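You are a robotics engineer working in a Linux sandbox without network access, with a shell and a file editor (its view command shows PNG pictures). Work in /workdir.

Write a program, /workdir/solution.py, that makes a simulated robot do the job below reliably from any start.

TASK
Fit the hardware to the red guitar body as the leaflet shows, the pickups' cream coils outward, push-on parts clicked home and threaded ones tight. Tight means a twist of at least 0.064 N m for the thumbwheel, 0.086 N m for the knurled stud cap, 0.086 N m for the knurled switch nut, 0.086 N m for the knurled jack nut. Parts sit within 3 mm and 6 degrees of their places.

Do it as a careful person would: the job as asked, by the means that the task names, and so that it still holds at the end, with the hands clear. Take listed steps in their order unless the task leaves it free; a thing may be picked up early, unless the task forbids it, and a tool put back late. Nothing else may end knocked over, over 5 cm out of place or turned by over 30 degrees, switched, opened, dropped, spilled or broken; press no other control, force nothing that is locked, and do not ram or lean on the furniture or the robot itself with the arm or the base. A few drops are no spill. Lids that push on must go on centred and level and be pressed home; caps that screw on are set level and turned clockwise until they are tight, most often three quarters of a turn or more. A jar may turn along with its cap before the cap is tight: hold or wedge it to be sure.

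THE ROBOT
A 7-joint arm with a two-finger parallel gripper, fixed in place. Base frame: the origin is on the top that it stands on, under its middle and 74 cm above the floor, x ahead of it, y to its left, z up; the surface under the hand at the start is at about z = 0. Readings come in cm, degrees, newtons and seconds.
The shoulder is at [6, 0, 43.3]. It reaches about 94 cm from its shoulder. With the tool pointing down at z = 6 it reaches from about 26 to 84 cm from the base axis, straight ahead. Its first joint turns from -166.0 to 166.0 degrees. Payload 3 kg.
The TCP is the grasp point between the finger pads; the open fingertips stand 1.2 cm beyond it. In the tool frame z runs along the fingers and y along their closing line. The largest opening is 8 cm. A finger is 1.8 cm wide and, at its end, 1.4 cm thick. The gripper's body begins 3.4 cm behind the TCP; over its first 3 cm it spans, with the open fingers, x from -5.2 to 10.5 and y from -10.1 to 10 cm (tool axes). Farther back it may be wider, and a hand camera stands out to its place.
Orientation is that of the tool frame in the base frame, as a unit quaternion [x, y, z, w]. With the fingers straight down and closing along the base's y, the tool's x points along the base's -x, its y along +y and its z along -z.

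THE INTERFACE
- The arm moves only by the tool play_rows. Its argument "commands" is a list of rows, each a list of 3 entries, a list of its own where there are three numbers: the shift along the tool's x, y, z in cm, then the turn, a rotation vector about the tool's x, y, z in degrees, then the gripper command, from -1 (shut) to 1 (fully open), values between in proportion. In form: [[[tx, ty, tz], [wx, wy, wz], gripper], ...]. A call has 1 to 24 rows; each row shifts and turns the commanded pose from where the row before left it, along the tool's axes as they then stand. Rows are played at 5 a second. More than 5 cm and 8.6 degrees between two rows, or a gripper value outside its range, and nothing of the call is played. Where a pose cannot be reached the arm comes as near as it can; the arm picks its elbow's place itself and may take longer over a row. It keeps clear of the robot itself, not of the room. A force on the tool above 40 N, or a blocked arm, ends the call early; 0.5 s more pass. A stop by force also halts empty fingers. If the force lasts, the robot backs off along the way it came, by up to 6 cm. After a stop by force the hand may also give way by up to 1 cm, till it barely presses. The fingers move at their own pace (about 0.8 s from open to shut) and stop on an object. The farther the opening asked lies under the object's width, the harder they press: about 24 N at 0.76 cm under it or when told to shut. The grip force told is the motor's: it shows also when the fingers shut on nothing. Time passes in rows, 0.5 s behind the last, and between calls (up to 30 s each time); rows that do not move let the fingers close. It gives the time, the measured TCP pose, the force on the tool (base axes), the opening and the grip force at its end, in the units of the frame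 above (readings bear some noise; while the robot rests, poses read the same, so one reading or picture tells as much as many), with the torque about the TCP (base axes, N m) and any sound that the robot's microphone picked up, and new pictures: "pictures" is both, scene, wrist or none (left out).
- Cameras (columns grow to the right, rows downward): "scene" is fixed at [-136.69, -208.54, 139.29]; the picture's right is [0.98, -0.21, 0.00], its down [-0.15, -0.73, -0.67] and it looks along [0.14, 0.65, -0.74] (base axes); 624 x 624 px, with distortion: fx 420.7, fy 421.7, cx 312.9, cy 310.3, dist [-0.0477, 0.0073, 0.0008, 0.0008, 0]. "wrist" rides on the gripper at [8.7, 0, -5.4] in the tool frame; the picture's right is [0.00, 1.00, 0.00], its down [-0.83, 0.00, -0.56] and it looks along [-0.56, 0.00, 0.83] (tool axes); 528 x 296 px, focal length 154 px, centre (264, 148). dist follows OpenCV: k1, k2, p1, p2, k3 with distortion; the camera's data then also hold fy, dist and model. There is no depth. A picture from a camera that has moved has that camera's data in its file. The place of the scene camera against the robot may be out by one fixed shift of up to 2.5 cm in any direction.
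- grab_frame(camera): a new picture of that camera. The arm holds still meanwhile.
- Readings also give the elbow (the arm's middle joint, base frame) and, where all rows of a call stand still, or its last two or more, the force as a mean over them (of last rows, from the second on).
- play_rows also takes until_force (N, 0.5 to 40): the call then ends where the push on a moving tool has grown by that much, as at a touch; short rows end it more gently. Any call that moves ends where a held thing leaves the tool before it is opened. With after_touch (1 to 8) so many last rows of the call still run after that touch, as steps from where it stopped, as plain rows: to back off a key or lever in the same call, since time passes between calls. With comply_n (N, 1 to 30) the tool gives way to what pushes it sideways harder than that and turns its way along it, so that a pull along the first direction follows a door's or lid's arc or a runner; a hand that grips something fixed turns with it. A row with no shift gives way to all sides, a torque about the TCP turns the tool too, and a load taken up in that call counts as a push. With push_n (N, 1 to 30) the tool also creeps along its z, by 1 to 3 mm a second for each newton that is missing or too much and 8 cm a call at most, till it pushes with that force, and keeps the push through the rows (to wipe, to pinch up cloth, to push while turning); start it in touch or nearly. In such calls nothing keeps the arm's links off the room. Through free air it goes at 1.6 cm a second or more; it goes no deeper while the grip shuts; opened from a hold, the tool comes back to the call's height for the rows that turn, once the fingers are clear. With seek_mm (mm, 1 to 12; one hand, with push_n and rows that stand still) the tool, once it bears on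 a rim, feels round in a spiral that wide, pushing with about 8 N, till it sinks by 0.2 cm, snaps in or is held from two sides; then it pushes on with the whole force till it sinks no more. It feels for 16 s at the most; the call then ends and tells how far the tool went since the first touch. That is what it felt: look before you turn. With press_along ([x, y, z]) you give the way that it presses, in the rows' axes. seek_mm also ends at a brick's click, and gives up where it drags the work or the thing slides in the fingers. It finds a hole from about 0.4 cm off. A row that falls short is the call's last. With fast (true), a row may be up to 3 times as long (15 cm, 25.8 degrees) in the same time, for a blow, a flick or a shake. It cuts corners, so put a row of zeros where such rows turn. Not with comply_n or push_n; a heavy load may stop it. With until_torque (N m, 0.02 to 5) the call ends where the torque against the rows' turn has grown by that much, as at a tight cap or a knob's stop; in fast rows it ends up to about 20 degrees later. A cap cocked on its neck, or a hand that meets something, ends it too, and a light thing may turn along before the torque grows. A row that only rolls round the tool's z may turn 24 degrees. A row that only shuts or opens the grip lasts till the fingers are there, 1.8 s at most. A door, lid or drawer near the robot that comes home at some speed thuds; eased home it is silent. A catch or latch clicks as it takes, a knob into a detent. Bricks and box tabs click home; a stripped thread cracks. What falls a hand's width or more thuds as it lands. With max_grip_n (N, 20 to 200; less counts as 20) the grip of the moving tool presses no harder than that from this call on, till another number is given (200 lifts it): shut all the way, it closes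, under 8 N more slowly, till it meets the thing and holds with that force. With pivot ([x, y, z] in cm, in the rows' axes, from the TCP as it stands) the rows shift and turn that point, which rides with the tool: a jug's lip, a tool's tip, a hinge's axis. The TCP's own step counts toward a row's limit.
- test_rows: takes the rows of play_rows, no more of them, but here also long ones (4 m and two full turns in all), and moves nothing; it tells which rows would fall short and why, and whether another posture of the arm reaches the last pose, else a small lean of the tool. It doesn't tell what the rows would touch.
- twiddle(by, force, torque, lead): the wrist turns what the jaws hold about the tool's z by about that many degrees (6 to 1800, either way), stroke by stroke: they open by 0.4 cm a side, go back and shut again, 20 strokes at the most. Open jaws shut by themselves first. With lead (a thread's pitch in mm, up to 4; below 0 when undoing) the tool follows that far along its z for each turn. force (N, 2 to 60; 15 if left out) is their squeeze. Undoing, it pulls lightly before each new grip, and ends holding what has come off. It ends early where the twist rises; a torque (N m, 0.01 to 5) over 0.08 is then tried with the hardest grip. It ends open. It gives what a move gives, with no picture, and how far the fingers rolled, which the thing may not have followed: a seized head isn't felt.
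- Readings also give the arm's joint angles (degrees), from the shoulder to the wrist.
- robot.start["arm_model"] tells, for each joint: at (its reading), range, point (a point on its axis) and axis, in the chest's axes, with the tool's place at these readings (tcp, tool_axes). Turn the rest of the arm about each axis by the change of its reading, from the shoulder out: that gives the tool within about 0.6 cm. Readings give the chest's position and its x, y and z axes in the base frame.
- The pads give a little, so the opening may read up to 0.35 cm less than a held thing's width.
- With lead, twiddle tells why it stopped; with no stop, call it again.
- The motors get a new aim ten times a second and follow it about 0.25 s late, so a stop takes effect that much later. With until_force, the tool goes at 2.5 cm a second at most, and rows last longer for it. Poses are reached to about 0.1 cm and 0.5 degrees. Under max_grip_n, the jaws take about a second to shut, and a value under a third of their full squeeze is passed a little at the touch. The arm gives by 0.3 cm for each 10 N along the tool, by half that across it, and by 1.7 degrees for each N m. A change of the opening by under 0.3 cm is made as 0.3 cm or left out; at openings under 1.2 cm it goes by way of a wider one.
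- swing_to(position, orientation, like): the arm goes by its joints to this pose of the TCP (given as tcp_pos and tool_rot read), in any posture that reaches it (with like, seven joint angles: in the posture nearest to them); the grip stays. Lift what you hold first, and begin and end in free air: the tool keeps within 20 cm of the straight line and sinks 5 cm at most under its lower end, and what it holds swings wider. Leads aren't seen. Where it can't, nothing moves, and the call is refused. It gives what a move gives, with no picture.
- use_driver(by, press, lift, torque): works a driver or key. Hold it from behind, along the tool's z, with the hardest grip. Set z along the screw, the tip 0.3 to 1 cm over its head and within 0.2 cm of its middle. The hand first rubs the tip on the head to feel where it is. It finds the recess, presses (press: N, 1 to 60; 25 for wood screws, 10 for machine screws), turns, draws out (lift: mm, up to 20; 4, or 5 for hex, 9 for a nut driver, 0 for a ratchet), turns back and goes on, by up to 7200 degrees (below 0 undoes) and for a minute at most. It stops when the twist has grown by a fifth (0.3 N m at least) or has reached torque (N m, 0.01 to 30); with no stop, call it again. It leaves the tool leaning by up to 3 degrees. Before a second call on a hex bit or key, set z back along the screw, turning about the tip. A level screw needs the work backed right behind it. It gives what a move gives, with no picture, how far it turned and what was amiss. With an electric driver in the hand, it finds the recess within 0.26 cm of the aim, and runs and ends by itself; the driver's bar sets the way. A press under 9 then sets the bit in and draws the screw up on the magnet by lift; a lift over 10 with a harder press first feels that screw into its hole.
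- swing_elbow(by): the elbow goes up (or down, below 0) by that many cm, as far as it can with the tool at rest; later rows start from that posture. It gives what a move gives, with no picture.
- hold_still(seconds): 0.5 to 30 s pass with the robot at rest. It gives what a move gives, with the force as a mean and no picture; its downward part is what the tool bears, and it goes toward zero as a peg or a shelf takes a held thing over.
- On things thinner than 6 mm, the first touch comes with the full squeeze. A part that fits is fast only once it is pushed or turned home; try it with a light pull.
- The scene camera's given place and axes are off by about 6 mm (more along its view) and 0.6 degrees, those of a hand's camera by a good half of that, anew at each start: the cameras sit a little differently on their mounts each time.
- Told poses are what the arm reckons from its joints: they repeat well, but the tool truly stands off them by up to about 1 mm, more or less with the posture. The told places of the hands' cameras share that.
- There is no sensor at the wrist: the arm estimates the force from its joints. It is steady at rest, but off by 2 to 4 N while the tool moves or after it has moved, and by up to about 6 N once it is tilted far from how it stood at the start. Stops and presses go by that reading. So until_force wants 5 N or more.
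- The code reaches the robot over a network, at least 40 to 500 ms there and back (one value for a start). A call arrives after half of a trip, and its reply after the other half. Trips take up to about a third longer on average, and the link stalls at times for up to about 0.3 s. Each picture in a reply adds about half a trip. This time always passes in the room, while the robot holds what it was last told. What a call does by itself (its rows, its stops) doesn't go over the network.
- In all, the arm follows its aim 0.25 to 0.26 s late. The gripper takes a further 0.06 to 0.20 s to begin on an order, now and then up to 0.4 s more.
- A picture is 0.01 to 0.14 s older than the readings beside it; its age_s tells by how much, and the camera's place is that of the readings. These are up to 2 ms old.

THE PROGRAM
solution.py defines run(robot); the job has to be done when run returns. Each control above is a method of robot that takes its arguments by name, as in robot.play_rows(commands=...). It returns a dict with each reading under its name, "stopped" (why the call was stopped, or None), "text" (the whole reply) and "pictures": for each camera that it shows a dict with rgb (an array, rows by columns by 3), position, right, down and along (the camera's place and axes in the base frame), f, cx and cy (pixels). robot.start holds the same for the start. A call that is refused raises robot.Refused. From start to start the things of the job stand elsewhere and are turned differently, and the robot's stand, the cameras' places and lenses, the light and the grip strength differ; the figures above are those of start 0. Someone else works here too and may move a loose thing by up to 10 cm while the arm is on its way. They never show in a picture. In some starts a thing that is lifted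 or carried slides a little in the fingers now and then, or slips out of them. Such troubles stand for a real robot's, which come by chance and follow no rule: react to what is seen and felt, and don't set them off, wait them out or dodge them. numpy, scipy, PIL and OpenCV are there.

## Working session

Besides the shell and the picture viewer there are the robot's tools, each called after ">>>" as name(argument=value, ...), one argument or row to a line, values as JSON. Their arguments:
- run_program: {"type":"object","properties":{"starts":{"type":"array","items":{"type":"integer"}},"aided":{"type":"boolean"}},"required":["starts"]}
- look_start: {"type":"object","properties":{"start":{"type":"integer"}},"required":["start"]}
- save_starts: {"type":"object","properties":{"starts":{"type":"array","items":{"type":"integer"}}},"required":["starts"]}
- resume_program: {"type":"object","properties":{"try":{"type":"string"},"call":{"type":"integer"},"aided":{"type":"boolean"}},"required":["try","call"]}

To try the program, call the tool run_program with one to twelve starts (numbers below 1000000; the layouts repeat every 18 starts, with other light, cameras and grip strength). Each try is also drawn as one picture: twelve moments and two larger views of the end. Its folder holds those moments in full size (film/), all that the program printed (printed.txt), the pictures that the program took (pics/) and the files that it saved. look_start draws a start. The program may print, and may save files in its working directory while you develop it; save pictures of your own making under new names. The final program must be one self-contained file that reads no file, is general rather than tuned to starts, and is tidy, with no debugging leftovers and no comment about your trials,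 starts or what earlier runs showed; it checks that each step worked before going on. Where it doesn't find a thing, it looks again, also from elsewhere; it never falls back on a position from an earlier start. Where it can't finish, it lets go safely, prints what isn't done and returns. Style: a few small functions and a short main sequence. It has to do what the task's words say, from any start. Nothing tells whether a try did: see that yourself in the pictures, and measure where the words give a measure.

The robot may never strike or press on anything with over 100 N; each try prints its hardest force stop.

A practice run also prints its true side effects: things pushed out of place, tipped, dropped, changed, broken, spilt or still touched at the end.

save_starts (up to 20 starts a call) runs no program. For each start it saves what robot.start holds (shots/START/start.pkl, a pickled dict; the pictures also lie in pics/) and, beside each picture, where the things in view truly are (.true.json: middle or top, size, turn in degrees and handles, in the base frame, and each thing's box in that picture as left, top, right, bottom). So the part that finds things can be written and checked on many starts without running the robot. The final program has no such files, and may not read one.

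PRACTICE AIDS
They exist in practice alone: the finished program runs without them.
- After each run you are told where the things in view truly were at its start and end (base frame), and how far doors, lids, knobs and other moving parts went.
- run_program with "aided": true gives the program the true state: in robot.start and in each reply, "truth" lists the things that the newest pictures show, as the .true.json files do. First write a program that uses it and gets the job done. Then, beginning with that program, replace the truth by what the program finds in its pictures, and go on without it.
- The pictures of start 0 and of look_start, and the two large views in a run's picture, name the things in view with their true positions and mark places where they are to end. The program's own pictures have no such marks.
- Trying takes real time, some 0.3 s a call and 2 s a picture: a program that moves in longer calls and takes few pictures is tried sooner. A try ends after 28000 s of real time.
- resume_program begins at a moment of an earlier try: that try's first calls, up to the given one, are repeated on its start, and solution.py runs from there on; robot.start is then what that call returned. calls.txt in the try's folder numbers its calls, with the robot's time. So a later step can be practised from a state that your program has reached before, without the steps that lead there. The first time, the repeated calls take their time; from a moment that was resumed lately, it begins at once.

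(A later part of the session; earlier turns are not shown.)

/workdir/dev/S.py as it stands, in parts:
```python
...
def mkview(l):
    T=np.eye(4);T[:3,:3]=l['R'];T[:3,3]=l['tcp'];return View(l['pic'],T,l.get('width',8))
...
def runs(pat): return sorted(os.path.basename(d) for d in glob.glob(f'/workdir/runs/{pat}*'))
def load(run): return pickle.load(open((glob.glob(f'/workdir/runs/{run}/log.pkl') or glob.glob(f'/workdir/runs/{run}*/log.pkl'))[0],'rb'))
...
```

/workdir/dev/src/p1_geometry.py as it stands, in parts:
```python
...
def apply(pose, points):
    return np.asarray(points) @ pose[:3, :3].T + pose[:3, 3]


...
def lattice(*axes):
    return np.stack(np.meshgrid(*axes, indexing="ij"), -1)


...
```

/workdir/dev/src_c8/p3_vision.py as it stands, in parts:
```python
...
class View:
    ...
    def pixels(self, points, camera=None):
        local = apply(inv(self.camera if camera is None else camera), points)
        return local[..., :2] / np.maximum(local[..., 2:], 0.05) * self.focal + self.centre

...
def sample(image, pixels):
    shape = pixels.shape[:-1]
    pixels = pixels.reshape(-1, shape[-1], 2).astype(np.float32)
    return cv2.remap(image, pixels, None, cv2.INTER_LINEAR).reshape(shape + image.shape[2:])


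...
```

```bash
cd /workdir/dev; cat > t25.py <<'E'
from S import *
np.set_printoptions(precision=2,suppress=True,linewidth=200)
for r in runs('035')+runs('038')+runs('039'):
    L=load(r)
    for i,l in enumerate(L):
        if l['load'] and l['load'][0]=='switch tip' and l['by'][-1]=='aim' and r>'036':
            m=L[max(k for k in range(i) if L[k]['by'][-1]=='take')]
            t=[t['tilt'] for t in l['truth'] if t['name']=='switch tip']
            v=mkview(m);v.mount=m['mount'];P=v.tool@m['load'][1]
            across=np.linspace(-.9,.9,37);xs=np.arange(-1.1,1,.2)
            pts=apply(P,lattice(xs,across,(.47,))[:,:,0]);c=np.log(sample(v.rgb,v.pixels(pts))+8);o=c[...,0]-c[...,2]
            o=np.clip(o-np.median(o[:,[0,1,2,-3,-2,-1]])-.15,0,.35)
            print(r,t,(o*across).sum(1)/(o.sum(1)+1e-6),(o.sum(1)*.05/.35).round(1))
E
python t25.py
```

```text
038_start1 [4] [ 0.    0.1   0.1   0.06  0.05  0.04  0.03  0.02  0.02  0.01 -0.01] [0.  0.7 0.9 0.9 0.9 0.9 0.9 0.8 0.9 0.8 0.5]
038_start10 [7] [ 0.   -0.11 -0.11 -0.02  0.01 -0.    0.01  0.02  0.01  0.02  0.02] [0.  0.7 0.9 0.8 0.8 0.9 0.9 0.8 0.8 0.8 0.2]
038_start11 [] [0.   0.08 0.03 0.05 0.04 0.06 0.04 0.04 0.02 0.01 0.  ] [0.  0.5 0.9 0.9 1.  1.1 0.9 0.9 0.9 0.8 0.5]
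038_start12 [5] [ 0.   -0.1  -0.08 -0.05 -0.02 -0.05 -0.05 -0.1  -0.07 -0.02  0.  ] [0.  0.6 0.8 0.8 0.7 0.9 0.9 0.9 0.8 0.7 0. ]
038_start12 [6] [ 0.   -0.12 -0.1  -0.06 -0.02 -0.04 -0.05 -0.07 -0.08 -0.05 -0.06] [0.  0.5 0.8 0.8 0.8 0.8 0.9 0.9 0.8 0.8 0.2]
038_start4 [4] [ 0.   -0.08 -0.06 -0.06  0.01  0.02  0.02  0.01  0.01  0.03  0.  ] [0.  0.7 0.9 0.9 0.8 0.8 0.9 0.9 0.9 0.8 0. ]
039_start18 [] [ 0.   -0.16 -0.05 -0.02 -0.02 -0.03  0.    0.03  0.05  0.04  0.05] [0.  0.1 0.9 0.9 0.9 0.9 0.8 0.8 0.8 0.8 0.7]
039_start25 [2] [ 0.   -0.04 -0.04 -0.04 -0.04 -0.03 -0.02 -0.01 -0.01 -0.02  0.  ] [0.  0.8 0.9 0.9 0.8 0.8 0.8 0.9 0.9 0.8 0. ]
039_start27 [0] [ 0.    0.05 -0.   -0.01 -0.01  0.03  0.03  0.03  0.02  0.01  0.  ] [0.  0.2 0.8 0.9 0.9 0.9 0.8 0.9 0.8 0.7 0. ]
039_start32 [0] [ 0.    0.02  0.05  0.03  0.03  0.04  0.03  0.01  0.03  0.04 -0.05] [0.  0.4 0.9 0.9 0.9 0.9 0.9 0.8 0.8 0.8 0.1]
039_start32 [15] [-0.19 -0.26 -0.22 -0.11 -0.05 -0.05 -0.03 -0.02 -0.01 -0.02  0.  ] [0.3 0.9 1.  0.9 0.8 0.9 0.9 0.8 0.7 0.4 0. ]
039_start32 [2] [ 0.   -0.15 -0.08 -0.07 -0.07 -0.08 -0.06 -0.03 -0.02 -0.04 -0.05] [0.  0.4 0.8 0.9 0.9 0.9 0.8 0.8 0.8 0.8 0.4]
```

```bash
cd /workdir/runs; grep -n "found bridge" 039_start27/dbg.txt; awk '/^==== step 5/{f=1} /^==== step 6/{f=0} f' 039_start27/dbg.txt | grep -v "^found\|^$" | grep -v "^  \. " | cut -c1-200 | head -40; echo; grep -B14 "TROUBLE something is in the way" 039_start32/dbg.txt | cut -c1-330
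```

```text
48:found bridge [ 40.1 -17.1   0.8] 0.40 WRONG 84.8 
528:found bridge [ 40.1  -17.08   0.8 ] 0.42 WRONG 84.8 
610:found bridge [ 8.93 61.83  0.  ] 0.41  
==== step 5 bridge call 396 real 1079
body [0.01 0.  ] 0.01 [ 0.01 -0.02  0.04] support 0.67
seated bridge [-0.03 -0.03 -0.03] -2.0 support 0.15 like 0.12 | off [ 22.25 -37.58] foot 5.10 yaw -76.8 tilt 0
EMPTY False
body [-0.02  0.  ] -0.01 [-0.01 -0.01  0.  ] support 0.67
body to go [0.   0.02] 5.999051904860938
body [ 0.01 -0.02] -0.01 [ 0.01  0.01 -0.03] support 0.66
body to go [0.27 0.03] 0.29969245581232856
TROUBLE the bridge is out of reach
==== step 5 bridge call 415 real 1116
body [-0.01 -0.01] -0.0 [ 0.01 -0.03  0.17] support 0.66
seated bridge [-0.01 -0.13  0.06] 0.0 support 0.21 like 0.1 | off [ 21.61 -37.33] foot 5.10 yaw -71.0 tilt 0
survey [-0.42  0.29 -0.31  0.4   0.06 -0.11] 17 15 body [30.84 18.54] -86.0 boards [array([ 37.58, -21.07]), array([39.05, 54.6 ])]
again bridge 5 0.76 support 0.17 moved [ 0.06 -0.01  0.  ] 
aslant 0.68 support 0.3 [ 40.09 -17.27   1.26] [0.   0.3  0.95] 
TROUBLE the bridge is not where it was
==== step 5 bridge call 496 real 1208
body [0.08 0.01] 0.01 [ 0.01 -0.03  0.01] support 0.67
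seated bridge [-0.04 -0.08 -0.01] -0.4 support 0.17 like 0.11 | off [ 21.61 -37.35] foot 5.10 yaw -71.0 tilt 0
survey [-0.42  0.29 -0.31  0.4   0.06 -0.11] 19 15 body [30.85 18.55] -86.0 boards [array([ 37.62, -21.08]), array([39.08, 54.63])]
again bridge 5 1.27 support 0.43 moved [-0.08 -0.05  0.  ] | off [-0.05 -0.02] foot 0.00 yaw 0.3 tilt 0
aslant 1.33 support 0.49 [ 8.8 61.8  0. ] [ 0.07 -0.02  1.  ] | off [-0.06 -0.01] foot 0.00 yaw 0.3 tilt 0
again bridge 1 1.4 support 0.67 moved [0.   0.01 0.  ] | off [-0.05 -0.01] foot 0.00 yaw 0.2 tilt 0
plan bridge 0 4.8 True [ 8.85 61.79  1.35] [ 0.  0. -1.] 2.3
again bridge 1 1.4 support 0.67 moved [-0.   -0.02  0.  ] | off [-0.05 -0.03] foot 0.00 yaw 0.2 tilt 0
plan bridge True 4.8 True [ 8.85 61.79  1.35] [ 0.  0. -1.] 2.3
held 1 [0.03 0.03 0.  ] [-0.    0.    0.13] support 0.6 | off [ 0.03 -0.04] foot -0.00 yaw 0.2 tilt 0
held 3 [-0.02  0.01 -0.07] [ 0.   -0.74 -0.22] support 0.63 | off [-0.05 -0.01] foot -0.09 yaw -0.0 tilt 0
body [0.07 0.02] -0.01 [ 0.01 -0.02 -0.08] support 0.76
touch bridge True False [ 0.01  0.09 -0.05]
pressed 0 [ 0.01  0.09 -0.05]
body [-0.    0.01] -0.02 [-0.01 -0.05  0.  ] support 0.69
seated bridge [0.11 0.06 0.16] 0.0 support 0.63 like 0.28 | off [-0.1  -0.03] foot 0.00 yaw -0.1 tilt 0
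check 0.0

  . pic 70
again pickup 1 1.33 support 0.44 moved [-0.16 -0.15  0.  ] | off [-0.06 -0.05] foot 0.00 yaw -0.5 tilt 0
plan pickup 0 9.0 False [-11.15 -16.54   1.6 ] [ 0.55  0.56 -0.62] 4.9
  . 506 t1083.9 play_rows 1  [-13.83 -19.36   4.63] F [-0.6, -2.6, 2.2] w 4.89 g 0.1 q [-120   42  -11  133    9   58   -8]  
  . pic 71
again pickup 1 1.42 support 0.49 moved [0.02 0.   0.  ] | off [-0.05 -0.05] foot 0.00 yaw -0.2 tilt 0
plan pickup True 9.0 False [-11.15 -16.54   1.6 ] [ 0.55  0.56 -0.62] 4.9
  . 509 t1086.5 play_rows 1  [-13.84 -19.15   4.55] F [-0.3, -2.2, 2.8] w 4.89 g 0.0 q [-121   41  -11  134   10   57   -8]  
  . 510 t1087.3 play_rows 1  [-13.86 -19.33   4.56] F [-0.5, -1.7, 1.4] w 4.89 g 0.1 q [-121   41  -11  133   10   57   -8]  
  . 511 t1088.2 play_rows 1  [-13.85 -19.33   4.64] F [-0.4, -1.7, 1.9] w 4.89 g 0.0 q [-121   41  -11  133    9   58   -8]  
  . 512 t1089.1 play_rows 1  [-13.8  -19.24   4.64] F [-2.2, -0.8, 2.6] w 4.89 g 0.0 q [-121   41  -11  134   10   57   -8]  
  . 513 t1092.1 play_rows 13 {'until_force': 8} [-11.62 -17.01   2.12] F [-1.2, -1.6, 2.4] w 4.89 g 0.0 q [-122   44   -9  137   10   51   -8]  out of reach, approached as far as the arm can: row 12 (row 12: the arm would meet the robot's body; short by 0.4 cm and 0.0 degrees)
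  . 514 t1093.4 play_rows 3 {'until_force': 8} [-11.63 -17.02   2.13] F [-1.1, -1.7, 2.3] w 4.89 g 0.1 q [-122   44   -9  137   10   51   -8]  
  . 515 t1095.0 play_rows 5  [-13.83 -19.2    4.61] F [0.5, -0.8, 0.8] w 4.89 g 0.0 q [-121   41  -11  133    9   58   -8]  
TROUBLE something is in the way of the fingers
```

```bash
cd /workdir/dev; wc -l src/*; cat src/p5_arm.py src/p6_planner.py
```

```text
   71 src/dev_hooks.py
  161 src/p1_geometry.py
  156 src/p2_models.py
  263 src/p3_vision.py
  154 src/p4_scene.py
  180 src/p5_arm.py
  219 src/p6_planner.py
  399 src/p7_job.py
 1603 total


# ---------------------------------------------------------------- the arm

SHOULDER = np.array([6, 0, 43.3])
UPPER_ARM, FOREARM, WRIST = at(8.25, 0, 31.6), at(-8.25, 0, 38.4), at(-8.8, 0, 20.7)
JOINT_RANGES = np.array([(-164, 164), (-99, 99), (-164, 164), (6, 174), (-164, 164), (-33, 179), (-209, 119)])
ROLL = np.eye(7)[6]
LIGHT_GRIP, FIRM_GRIP, FULL_GRIP = 20, 34, 200


def links(joints):
    """Poses of the elbow, the wrist and the tool at these joint angles."""
    q = np.transpose(joints)
    elbow = at(*SHOULDER) @ turn(Z, q[0]) @ turn(Y, q[1]) @ turn(Z, q[2]) @ UPPER_ARM
    wrist = elbow @ turn(Y, q[3]) @ FOREARM @ turn(Z, q[4]) @ turn(Y, q[5])
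    return elbow, wrist, wrist @ WRIST @ turn(Z, q[6])


def from_axis(points):
    """Distance from the axis of the robot's column."""
    return norm(points[..., :2] - SHOULDER[:2], axis=-1)


@np.errstate(invalid="ignore")
def postures(tool):
    """Joint angles that put the tool at this pose, and how much each posture strains the arm."""
    q7, wrist_side, shoulder_side = lattice(np.arange(-204., 116, 2), (1, -1), (1, -1)).reshape(-1, 3).T
    wrist = tool @ turn(Z, -q7) @ inv(WRIST)
    shoulder = inv(wrist)[:, :3] @ (*SHOULDER, 1)
    upper, fore = UPPER_ARM[:3, 3], FOREARM[:3, 3]
    bend = np.arccos(((shoulder ** 2).sum(1) - upper @ upper - fore @ fore) / (2 * norm(upper) * norm(fore)))
    q4 = np.degrees(bend) + heading(upper[[2, 0]]) - heading(fore[[2, 0]])
    back = -turn(Y, -q4)[:, :3, :3] @ upper - fore
    q5 = wrap(90 + wrist_side * (np.degrees(np.arcsin(-shoulder[:, 1] / back[:, 0])) - 90))
    q6 = wrap(heading((back[:, 2], back[:, 0] * np.cos(np.radians(q5)))) - heading(shoulder.T[[2, 0]]) - 73) + 73
    axes = (wrist @ turn(Y, -q6) @ turn(Z, -q5) @ turn(Y, -q4)).T * shoulder_side
    q2 = shoulder_side * np.degrees(np.arccos(axes[2, 2] * shoulder_side))
    joints = np.c_[heading(axes[2]), q2, heading((-axes[0, 2], axes[1, 2])), q4, q5, q6, q7]
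    play = np.minimum(joints - JOINT_RANGES[:, 0], JOINT_RANGES[:, 1] - joints)
    room = from_axis(wrist[:, :3, 3])
    good = (play.min(1) > 2) & (room > 12.5) & (q2 > -30) & (np.abs(joints[:, 2]) < 100)
    joints, play, room = joints[good], play[good], room[good]
    return joints, ((15 / (play + 1)).sum(1) + np.abs(joints) @ (0, 0, .008, 0, .003, 0, 0) + .3 * np.maximum(18 - room, 0)
                    + .05 * np.maximum(55 - links(joints)[0][:, 2, 3], 0))


def nearest_posture(tool, like):
    """The posture for this pose that the arm would come to from `like` on a short straight move, if there is one."""
    joints, strain = postures(tool)
    change = np.abs(joints - like)
    cost = np.where(change.max(1) < 60, norm(change, axis=1) / 10 + strain, np.inf)
    return joints[cost.argmin()] if cost.min(initial=np.inf) < np.inf else None


class Arm:
    """The robot's controls, in terms of poses. `load` is the part in the fingers, with its pose in the tool frame."""

    def __init__(self, robot):
        self.robot, self.load, self.aim, self.clicks = robot, None, 8.0, 0
        self.call("hold_still", seconds=.5)

    def call(self, control, **arguments):
        try:
            reply = getattr(self.robot, control)(**arguments)
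        except self.robot.Refused as refusal:
            raise Refusal(f"the robot refused a move ({refusal})")
        self.pose = motion([*reply["tcp_pos"], *Rotation.from_quat(reply["tool_rot"]).as_rotvec(degrees=True)])
        self.joints, self.opening = np.array(reply["joint angles"]), reply["width"]
        self.stopped, self.text = reply["stopped"], reply["text"]
        self.clicks += "snap" in self.text or "click" in self.text
        if self.load and (self.opening < .4 or "left the tool" in self.text):
            name, self.load = self.load.kind.name, None
            raise Trouble(f"the {name} slipped out of the fingers")
        return reply

    def view(self):
        self.call("hold_still", seconds=.5)
        return View(self.robot.grab_frame(camera="wrist")["pictures"]["wrist"], self.pose, self.opening)

    def points(self):
        """Points on the hand and on what it holds, in the tool frame."""
        return np.vstack([PALM, fingers(self.opening)] + ([corners(self.load)] if self.load else []))

    def rows(self, poses):
        return [[step[:3, 3].tolist(), rotation_vector(step).tolist(), self.aim / 4 - 1]
                for step in inv(poses[:-1]) @ poses[1:]]

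    def feel(self, goal, force=6, step=.15):
        """Move straight to a pose, but stop at a touch."""
        step = max(step, norm(goal[:3, 3] - self.pose[:3, 3]) / 23)
        self.call("play_rows", commands=self.rows(between(self.pose, goal, step)), until_force=force)

    def move(self, goal, step=4.0):
        """Move straight to a pose through free air."""
        rows = self.rows(between(self.pose, goal, step))
        for first in range(0, len(rows), 24):
            self.call("play_rows", commands=rows[first:first + 24])
            if self.stopped:
                raise Trouble(f"the arm was stopped ({self.stopped})")
        if norm(goal[:3, 3] - self.pose[:3, 3]) > 1:
            raise Refusal("the arm fell short of its aim")

    def follow(self, poses):
        """Move by way of these poses, leaving out those that the hand is at."""
        for pose in poses:
            if np.abs((pose - self.pose) * (10, 10, 10, 1)).max() > .3:
                self.move(pose)

    def settle(self, goal):
        """Move to a pose, and make good what the arm misses it by."""
        for _ in range(3):
            if np.abs((goal - self.pose) * (6, 6, 6, 1)).max() > .04:
                self.move(goal, 1)

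    def reach(self, goal):
        """Move straight to a pose close to things, none of which should be touched."""
        for _ in range(2):
            self.feel(goal, 8, .4)
            if norm(goal[:3, 3] - self.pose[:3, 3]) < (.15 if self.stopped else .35):
                return
        raise Trouble("something is in the way of the fingers")

    def drag(self, poses):
        """Take something heavy along these poses, as far as it will go."""
        self.call("play_rows", commands=self.rows(poses)[:24])

    def rise(self, height):
        self.move(at(z=height) @ self.pose, 1.5)

    def swing_to(self, pose, joints):
        self.call("swing_to", position=pose[:3, 3].tolist(), like=joints.tolist(),
                  orientation=Rotation.from_matrix(pose[:3, :3]).as_quat().tolist())
        if self.stopped:
            raise Trouble(f"the arm was stopped ({self.stopped})")

    def swing(self, joints, halvings=4):
        """Go to a posture by the joints, in legs short enough to keep to the planned sweep, and for the robot to take."""
        for leg in np.linspace(self.joints, joints, 2 + int(np.abs(joints - self.joints)[:6].max() / 70))[1:]:
            try:
                self.swing_to(links(leg)[2], leg)
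            except Refusal:
                if not halvings:
                    raise
                for half in ((self.joints + leg) / 2, leg):
                    self.swing(half, halvings - 1)

    def stand(self, rows=3, **options):
        self.call("play_rows", commands=self.rows(np.array([self.pose] * (rows + 1))), **options)

    def open(self, width):
        self.load = None
        if width != self.aim:
            self.aim = min(width, 8.0)
            self.stand(max_grip_n=FULL_GRIP)

    def pinch(self, width, doubt, force=FULL_GRIP):
        """Shut the fingers on something that should be this wide; the pads give a little."""
        self.aim = 0.0
        self.stand(3 if force == FULL_GRIP else 6, max_grip_n=force)
        if abs(self.opening + .08 - width) > doubt:
            raise Trouble(f"the fingers closed on {self.opening:.1f} cm instead of {width:.1f} cm")

    def stroke(self, pose, joints, sweep, width, force):
        """Grip a part at this pose, turn it clockwise and let go. The last joint does it alone, so the hand stays on its axis."""
        opening = self.aim
        self.swing_to(pose, joints)
        self.pinch(width, .3, force)
        self.swing_to(pose @ turn(Z, sweep), joints + ROLL * sweep)
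        self.open(opening)

    def twist(self, pose, joints, sweep, torque):
        """Turn a part clockwise from this pose; tell whether its twist rose to the torque."""
        self.swing_to(pose, joints)
        self.call("twiddle", by=sweep, force=60, torque=torque, lead=.01)
        return "torque asked for" in self.text

    def press(self, force, rows=3, **options):
        """Push straight down."""
        self.stand(rows, push_n=force, press_along=(-self.pose[2, :3]).tolist(), **options)


# ---------------------------------------------------------------- planning

Way = namedtuple("Way", "cost contact hover joints opening")  # the hand comes from `hover` straight to `contact`
FINGER = ((1.2, .9, 1.35), (.6, .9, 1.35), (0, .95, 1.35), (-.5, 1, 1.75), (-1.5, 1.1, 2.35), (-2.4, 1.1, 2.75))
PALM = np.vstack([points.reshape(-1, 3) for points in (
    lattice((-1.8, 0, 1.8), np.linspace(-10.1, 10.1, 21), (-3.4,)),
    lattice((-2.1, 2.1), np.linspace(-10.1, 10.1, 17), np.linspace(-4.3, -9, 5)),
    lattice((-5.3, -3.7), (-2, 0, 2), (-4.4, -6, -8, -10)),
    lattice((3.3, 4.6, 5.9, 7.2, 8.5, 9.7), (-2, 0, 2), (-4.7,)),
    lattice((10.9,), (-2, 0, 2), (-6.5, -8.2, -10)),
    turn(Z, np.arange(0, 360, 30))[:, None, :3, :3] @ np.array([(4.5, 0, z) for z in (-11, -15, -20, -25)])[..., None])])
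HOVER = 7.3  # a part whose foot is this high clears everything on the body


def fingers(opening):
    """Points on the fingers, in the tool frame."""
    return np.array([(half * x, side * (opening / 2 + thick * y), z) for z, half, thick in FINGER for side in (-1, 1)
                     for x in (-1, -.5, 0, .5, 1) for y in (0, .33, .67, 1)])


def gap(scene, poses, points, but=None, steep=1.0):
    """The least distance from anything in the room that these points of the tool have at these poses."""
    cloud = np.vstack([apply(pose, points) for pose in poses])
    far = cloud[from_axis(cloud) > 55, :2]
    walls = -beside(scene.table, far).max() if scene.table and len(far) else 4
    return min(distance(scene.obstacles(but), cloud, steep).min(), cloud[:, 2].min() * steep, walls)


def way_to(scene, contact, width, but=None, rise=3.0, sweep=0, slanted=False, plays=(1.1, .7, .4)):
    """The way for the hand to come to a pose with its fingers around `width`, and to roll on by `sweep` there."""
    if contact[2, 2] > -.6 or gap(scene, [contact], PALM, but, 3) < .15:
        return None
    joints, strain = postures(contact)
    strain[joints[:, 6] + sweep > JOINT_RANGES[6, 1] - 3] = np.inf
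    if strain.min(initial=np.inf) == np.inf:
        return None
    for lift in ((0, 0, rise), contact[:3, 2] * rise / contact[2, 2])[:1 + slanted]:
        hover = at(*lift) @ contact
        poses = [*between(contact, hover, 1), *contact @ turn(Z, np.arange(0, sweep + 1, 10))]
        room = gap(scene, poses, PALM, but, 3)
        if room < .15 or nearest_posture(hover, joints[strain.argmin()]) is None:
            continue
        for play in plays:
            slack = gap(scene, poses, fingers(width + play), but, 6)
            if slack > (.1 if play < 1 else .17) and width + play <= 8:
                failed = sum(np.abs((contact - pose) * (4, 4, 4, 1)).max() < 1 for pose in scene.dead_ends)
                cost = strain.min() + .25 / min(slack, .6) + .7 / min(room, 2) + 1.5 * (play == .4) + 4 * failed
                return Way(cost, contact, hover, joints[strain.argmin()], width + play)
    return None


def best(ways):
    return min(filter(None, ways), key=lambda way: way.cost, default=None)


def way_to_take(scene, thing, grip, period):
    """The way to close the fingers on a part with this grip, at any of the turns that leave the part the same."""
    ways = []
    for contact in thing.pose @ spins(period) @ grip.pose @ at(y=grip.aside):
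        way = way_to(scene, contact, grip.width + 2 * abs(grip.aside), thing, slanted=thing.pose[2, 3] != PEG_TOP)
        if way and (not grip.aside or gap(scene, [contact], fingers(grip.width + abs(grip.aside)), thing, 6) > .05):
            ways.append(way)
    return best(ways)


def way_to_place(scene, kind, seat, grip):
    """The way to bring a part to its seat, or as near over it as the hand can come."""
    for drop in np.arange(0, kind.drop + .01, .1):
        foot = at(z=kind.rest + drop) @ scene.body.pose @ seat
        way = best(way_to(scene, foot @ spin @ kind.upend @ grip.pose, grip.width, rise=HOVER - foot[2, 3])
                   for spin in spins(15 if kind is TIP else kind.period))
        if way:
            return way._replace(cost=way.cost + 4 * drop)
    return None


def way_to_put_down(scene, thing, grip, next_grip):
    """The way to a free place on the table near a thing, where `next_grip` can take it up again."""
    xy = lattice(np.arange(-20., 80, 3), np.arange(-70., 70, 3)).reshape(-1, 2)
    room = np.min([beside(other, xy) - other.kind.height / 3 for other in scene.obstacles(thing)]
                  + [-beside(scene.table, xy) - 5], axis=0)
    merit = np.minimum(room - thing.kind.radius, 6) * 8 - norm(xy - thing.pose[:2, 3], axis=1) - np.abs(from_axis(xy) - 42)
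    lowest = apply(grip.pose, fingers(grip.width))[:, 2].min()
    for place in xy[np.argsort(-merit)[:12]]:
        ways = []
        for pose in at(*place) @ spins(30):
            down = way_to(scene, at(z=max(0, .05 - lowest)) @ pose @ grip.pose, grip.width, thing)
            up = way_to(scene, at(z=.6) @ pose @ next_grip.pose, next_grip.width, thing)
            ways += [down._replace(cost=down.cost + up.cost)] if down and up else []
        if ways:
            return best(ways)
    return None


Plan = namedtuple("Plan", "cost thing grip take place final")  # one that isn't final only moves the part to a better place


def plan_step(scene, things, seat):
    """Choose one of the parts, and a grip on it that serves both where it lies and at its seat."""
    kind, plan, placing = things[0].kind, Plan(np.inf, *[None] * 5), []
    for grip in sorted(kind.grips, key=lambda grip: grip.cost):
        place = grip.cost + 4.5 < plan.cost and way_to_place(scene, kind, seat, grip)
        for thing in things if place else ():
            placing.append((grip.cost + place.cost, grip))
            take = way_to_take(scene, thing, grip, kind.period)
            if take and grip.cost + take.cost + place.cost < plan.cost:
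                plan = Plan(grip.cost + take.cost + place.cost, thing, grip, take, place, True)
    if not placing:
        raise Trouble(f"the hand has no room at the seat of the {kind.name}")
    return plan if plan.final else plan_detour(scene, things, min(placing, key=lambda entry: entry[0])[1])


def plan_detour(scene, things, next_grip):
    """Plan to move one of the parts to a place where `next_grip` can take it."""
    plan = Plan(np.inf, *[None] * 5)
    for grip, thing in product(rough_grips(things[0].kind), things):
        take = grip.cost + 3 < plan.cost and way_to_take(scene, thing, grip, 360)
        if take and grip.cost + take.cost < plan.cost:
            plan = Plan(grip.cost + take.cost, thing, grip, take, None, False)
    place = plan.take and way_to_put_down(scene, plan.thing, plan.grip, next_grip)
    if not place:
        raise Cramped(f"the {things[0].kind.name} is out of reach")
    return plan._replace(place=place)


def place_for_body(scene, cramped):
    """The body's pose after a small turn and shift, if the hand needs that over the controls or at the cramped parts."""
    stand, rim = Thing(STAND, at()), raised(BODY.blocks[0].rim()[::2], 0)
    others = scene.boards + scene.loose + [stand] + ([Thing(LEAFLET_FOOT, scene.leaflet.pose @ at(y=7))] if scene.leaflet else [])
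    hands = [apply(CONTROLS @ at(x, 0, 1.7) @ spin @ pointing_down(), PALM) for x in (-6, 6) for spin in spins(180)]

    def room(body):
        return max(distance([stand], apply(body, hand), 9).min() for hand in hands)

    def merit(move):
        pose = scene.body.pose @ at(move[0], move[1], 0, move[2])
        free = min(distance(others, apply(each, rim), 9).min() for each in between(scene.body.pose, pose, 9)[1:])
        reach = from_axis(apply(pose, raised(np.array(SHAFTS), 0))).min()
        apart = sum(min(beside(Thing(BODY, pose), thing.pose[:2, 3]), 15) for thing in cramped)
        return min(room(pose), 1) * 3 + min(free - 1, 0) * 20 + min(reach, 16) + 2 * apart - norm(move / (1, 1, 8)) / 4

    if room(scene.body.pose) > .15 and not cramped:
        return scene.body.pose
    moves = lattice(np.arange(-3, 3.1, 1), np.arange(-3.5, 3.6, .5), np.arange(-26, 27, 2)).reshape(-1, 3)
    x, y, yaw = max((move for move in moves if norm(move[:2]) < 3.8 and room(scene.body.pose @ at(*move[:2], 0, move[2])) > .3),
                    key=merit, default=(0, 0, 0))
    return scene.body.pose @ at(x, y, 0, yaw)


def vantage(scene, way):
    """Pose and posture a little back from a way's contact, from where the camera sees that place past the fingers."""
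    for pose in (way.contact @ at(z=-6.5), at(z=3) @ way.hover):
        joints = nearest_posture(pose, way.joints)
        if joints is not None and gap(scene, [pose], np.vstack([PALM, fingers(way.opening)])) > .8:
            return pose, joints
    return way.hover, way.joints


def side_views(scene, thing):
    """Poses from which the camera sees a thing from several sides, each as close as there is room for."""
    place, points = thing.pose[:3, 3], np.vstack([PALM, fingers(8)])
    outward = unit(np.r_[place[:2] - SHOULDER[:2], 0])
    for side in heading(outward) + np.arange(0, 360, 72):
        poses = (at(*place + outward * out, side) @ pointing_down(pitch) @ at(z=-back)
                 for back, out in ((7, 0), (10, 5), (13, 0), (16, 10), (16, -10)) for pitch in (0, -25))
        yield from islice((pose for pose in poses if gap(scene, [pose], points) > 1.5 and (postures(pose)[1] < 5).any()), 1)


def viewpoint(azimuth, radius, height, pitch):
    """The tool's pose that puts the camera at this place around the robot's column."""
    return at(*SHOULDER[:2], 0, azimuth) @ at(radius, 0, height) @ pointing_down(pitch) @ at(-8.7, 0, 5.4)


def close_viewpoints(scene, shift):
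    """Poses for closer views of the boards and of the far parts of the table, as far as there is room for them."""
    spots = [(azimuth - shift, 58) for azimuth in range(90, -110, -25) if beside(scene.table, viewpoint(azimuth - shift, 58, 0, 0)[:2, 3]) < -10]
    spots += [(heading(board.pose[:2, 3] - SHOULDER[:2]) + shift / 3, min(from_axis(board.pose[:3, 3]), 64)) for board in scene.boards]
    for azimuth, radius in sorted(spots, reverse=True):
        poses = (viewpoint(azimuth, radius - back, height, -22) for back, height in ((0, 25), (7, 25), (5, 31)))
        yield from islice((pose for pose in poses if len(postures(pose)[0]) and gap(scene, [pose], PALM) > 3), 1)


def exits(scene, pose, joints, height, points):
    """Short ways from a pose up to this height and away from what stands near: length, poses, and the posture at the end."""
    outward = unit(np.r_[pose[:2, 3] - SHOULDER[:2], 0])
    up = at(z=max(height - apply(pose, points)[:, 2].min(), 0))
    allowed = min(gap(scene, [pose], points, steep=3) - .1, .5)
    for pull in np.unique(np.clip(34 - from_axis(pose[:3, 3]), -np.array([0, 5, 10, 25]), (0, 5, 10, 25))):
        out = at(*outward * pull)
        for corner in (up @ pose, out @ pose):
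            way = [pose, corner, up @ out @ pose]
            if gap(scene, way[-1:], points) > 1.2 and gap(scene, [*between(*way[:2], 1), *between(*way[1:], 1)], points, steep=3) > allowed:
                stops = [joints if norm(stop - pose) < .4 else nearest_posture(stop, joints) for stop in way[1:]]
                if all(stop is not None for stop in stops):
                    yield abs(pull), way, stops[-1]
                    break


def swings(scene, start, goal, points):
    """Postures by which the arm swings from one posture to another clear of everything, if need be in a high arc."""
    for lift in (0, 10, 20):
        via = (start + goal) / 2 - (0, lift, 0, lift, 0, 0, 0)
        count = 2 + int(np.abs(via - start).max() / 4)
        _, wrists, tools = links(np.vstack([np.linspace(start, via, count), np.linspace(via, goal, count)]))
        if gap(scene, tools, points) > 1.2 and from_axis(wrists[:, :3, 3]).min() > 12.3:
            return [via, goal] if lift else [goal]
    return []


def route(scene, start, joints, goal, goal_joints, points):
    """Poses to pass before swinging, the posture that the swings end in, and poses to pass after them."""
    for height in (8.5, 11, 15, 22, 30):
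        pairs = product(exits(scene, start, joints, height, points), exits(scene, goal, goal_joints, height, points))
        for (_, leave, first), (_, arrive, last) in sorted(pairs, key=lambda pair: pair[0][0] + pair[1][0]):
            if swings(scene, first, last, points):
                return leave[1:], last, arrive[1::-1]
    raise Trouble("the arm has no clear way")
```

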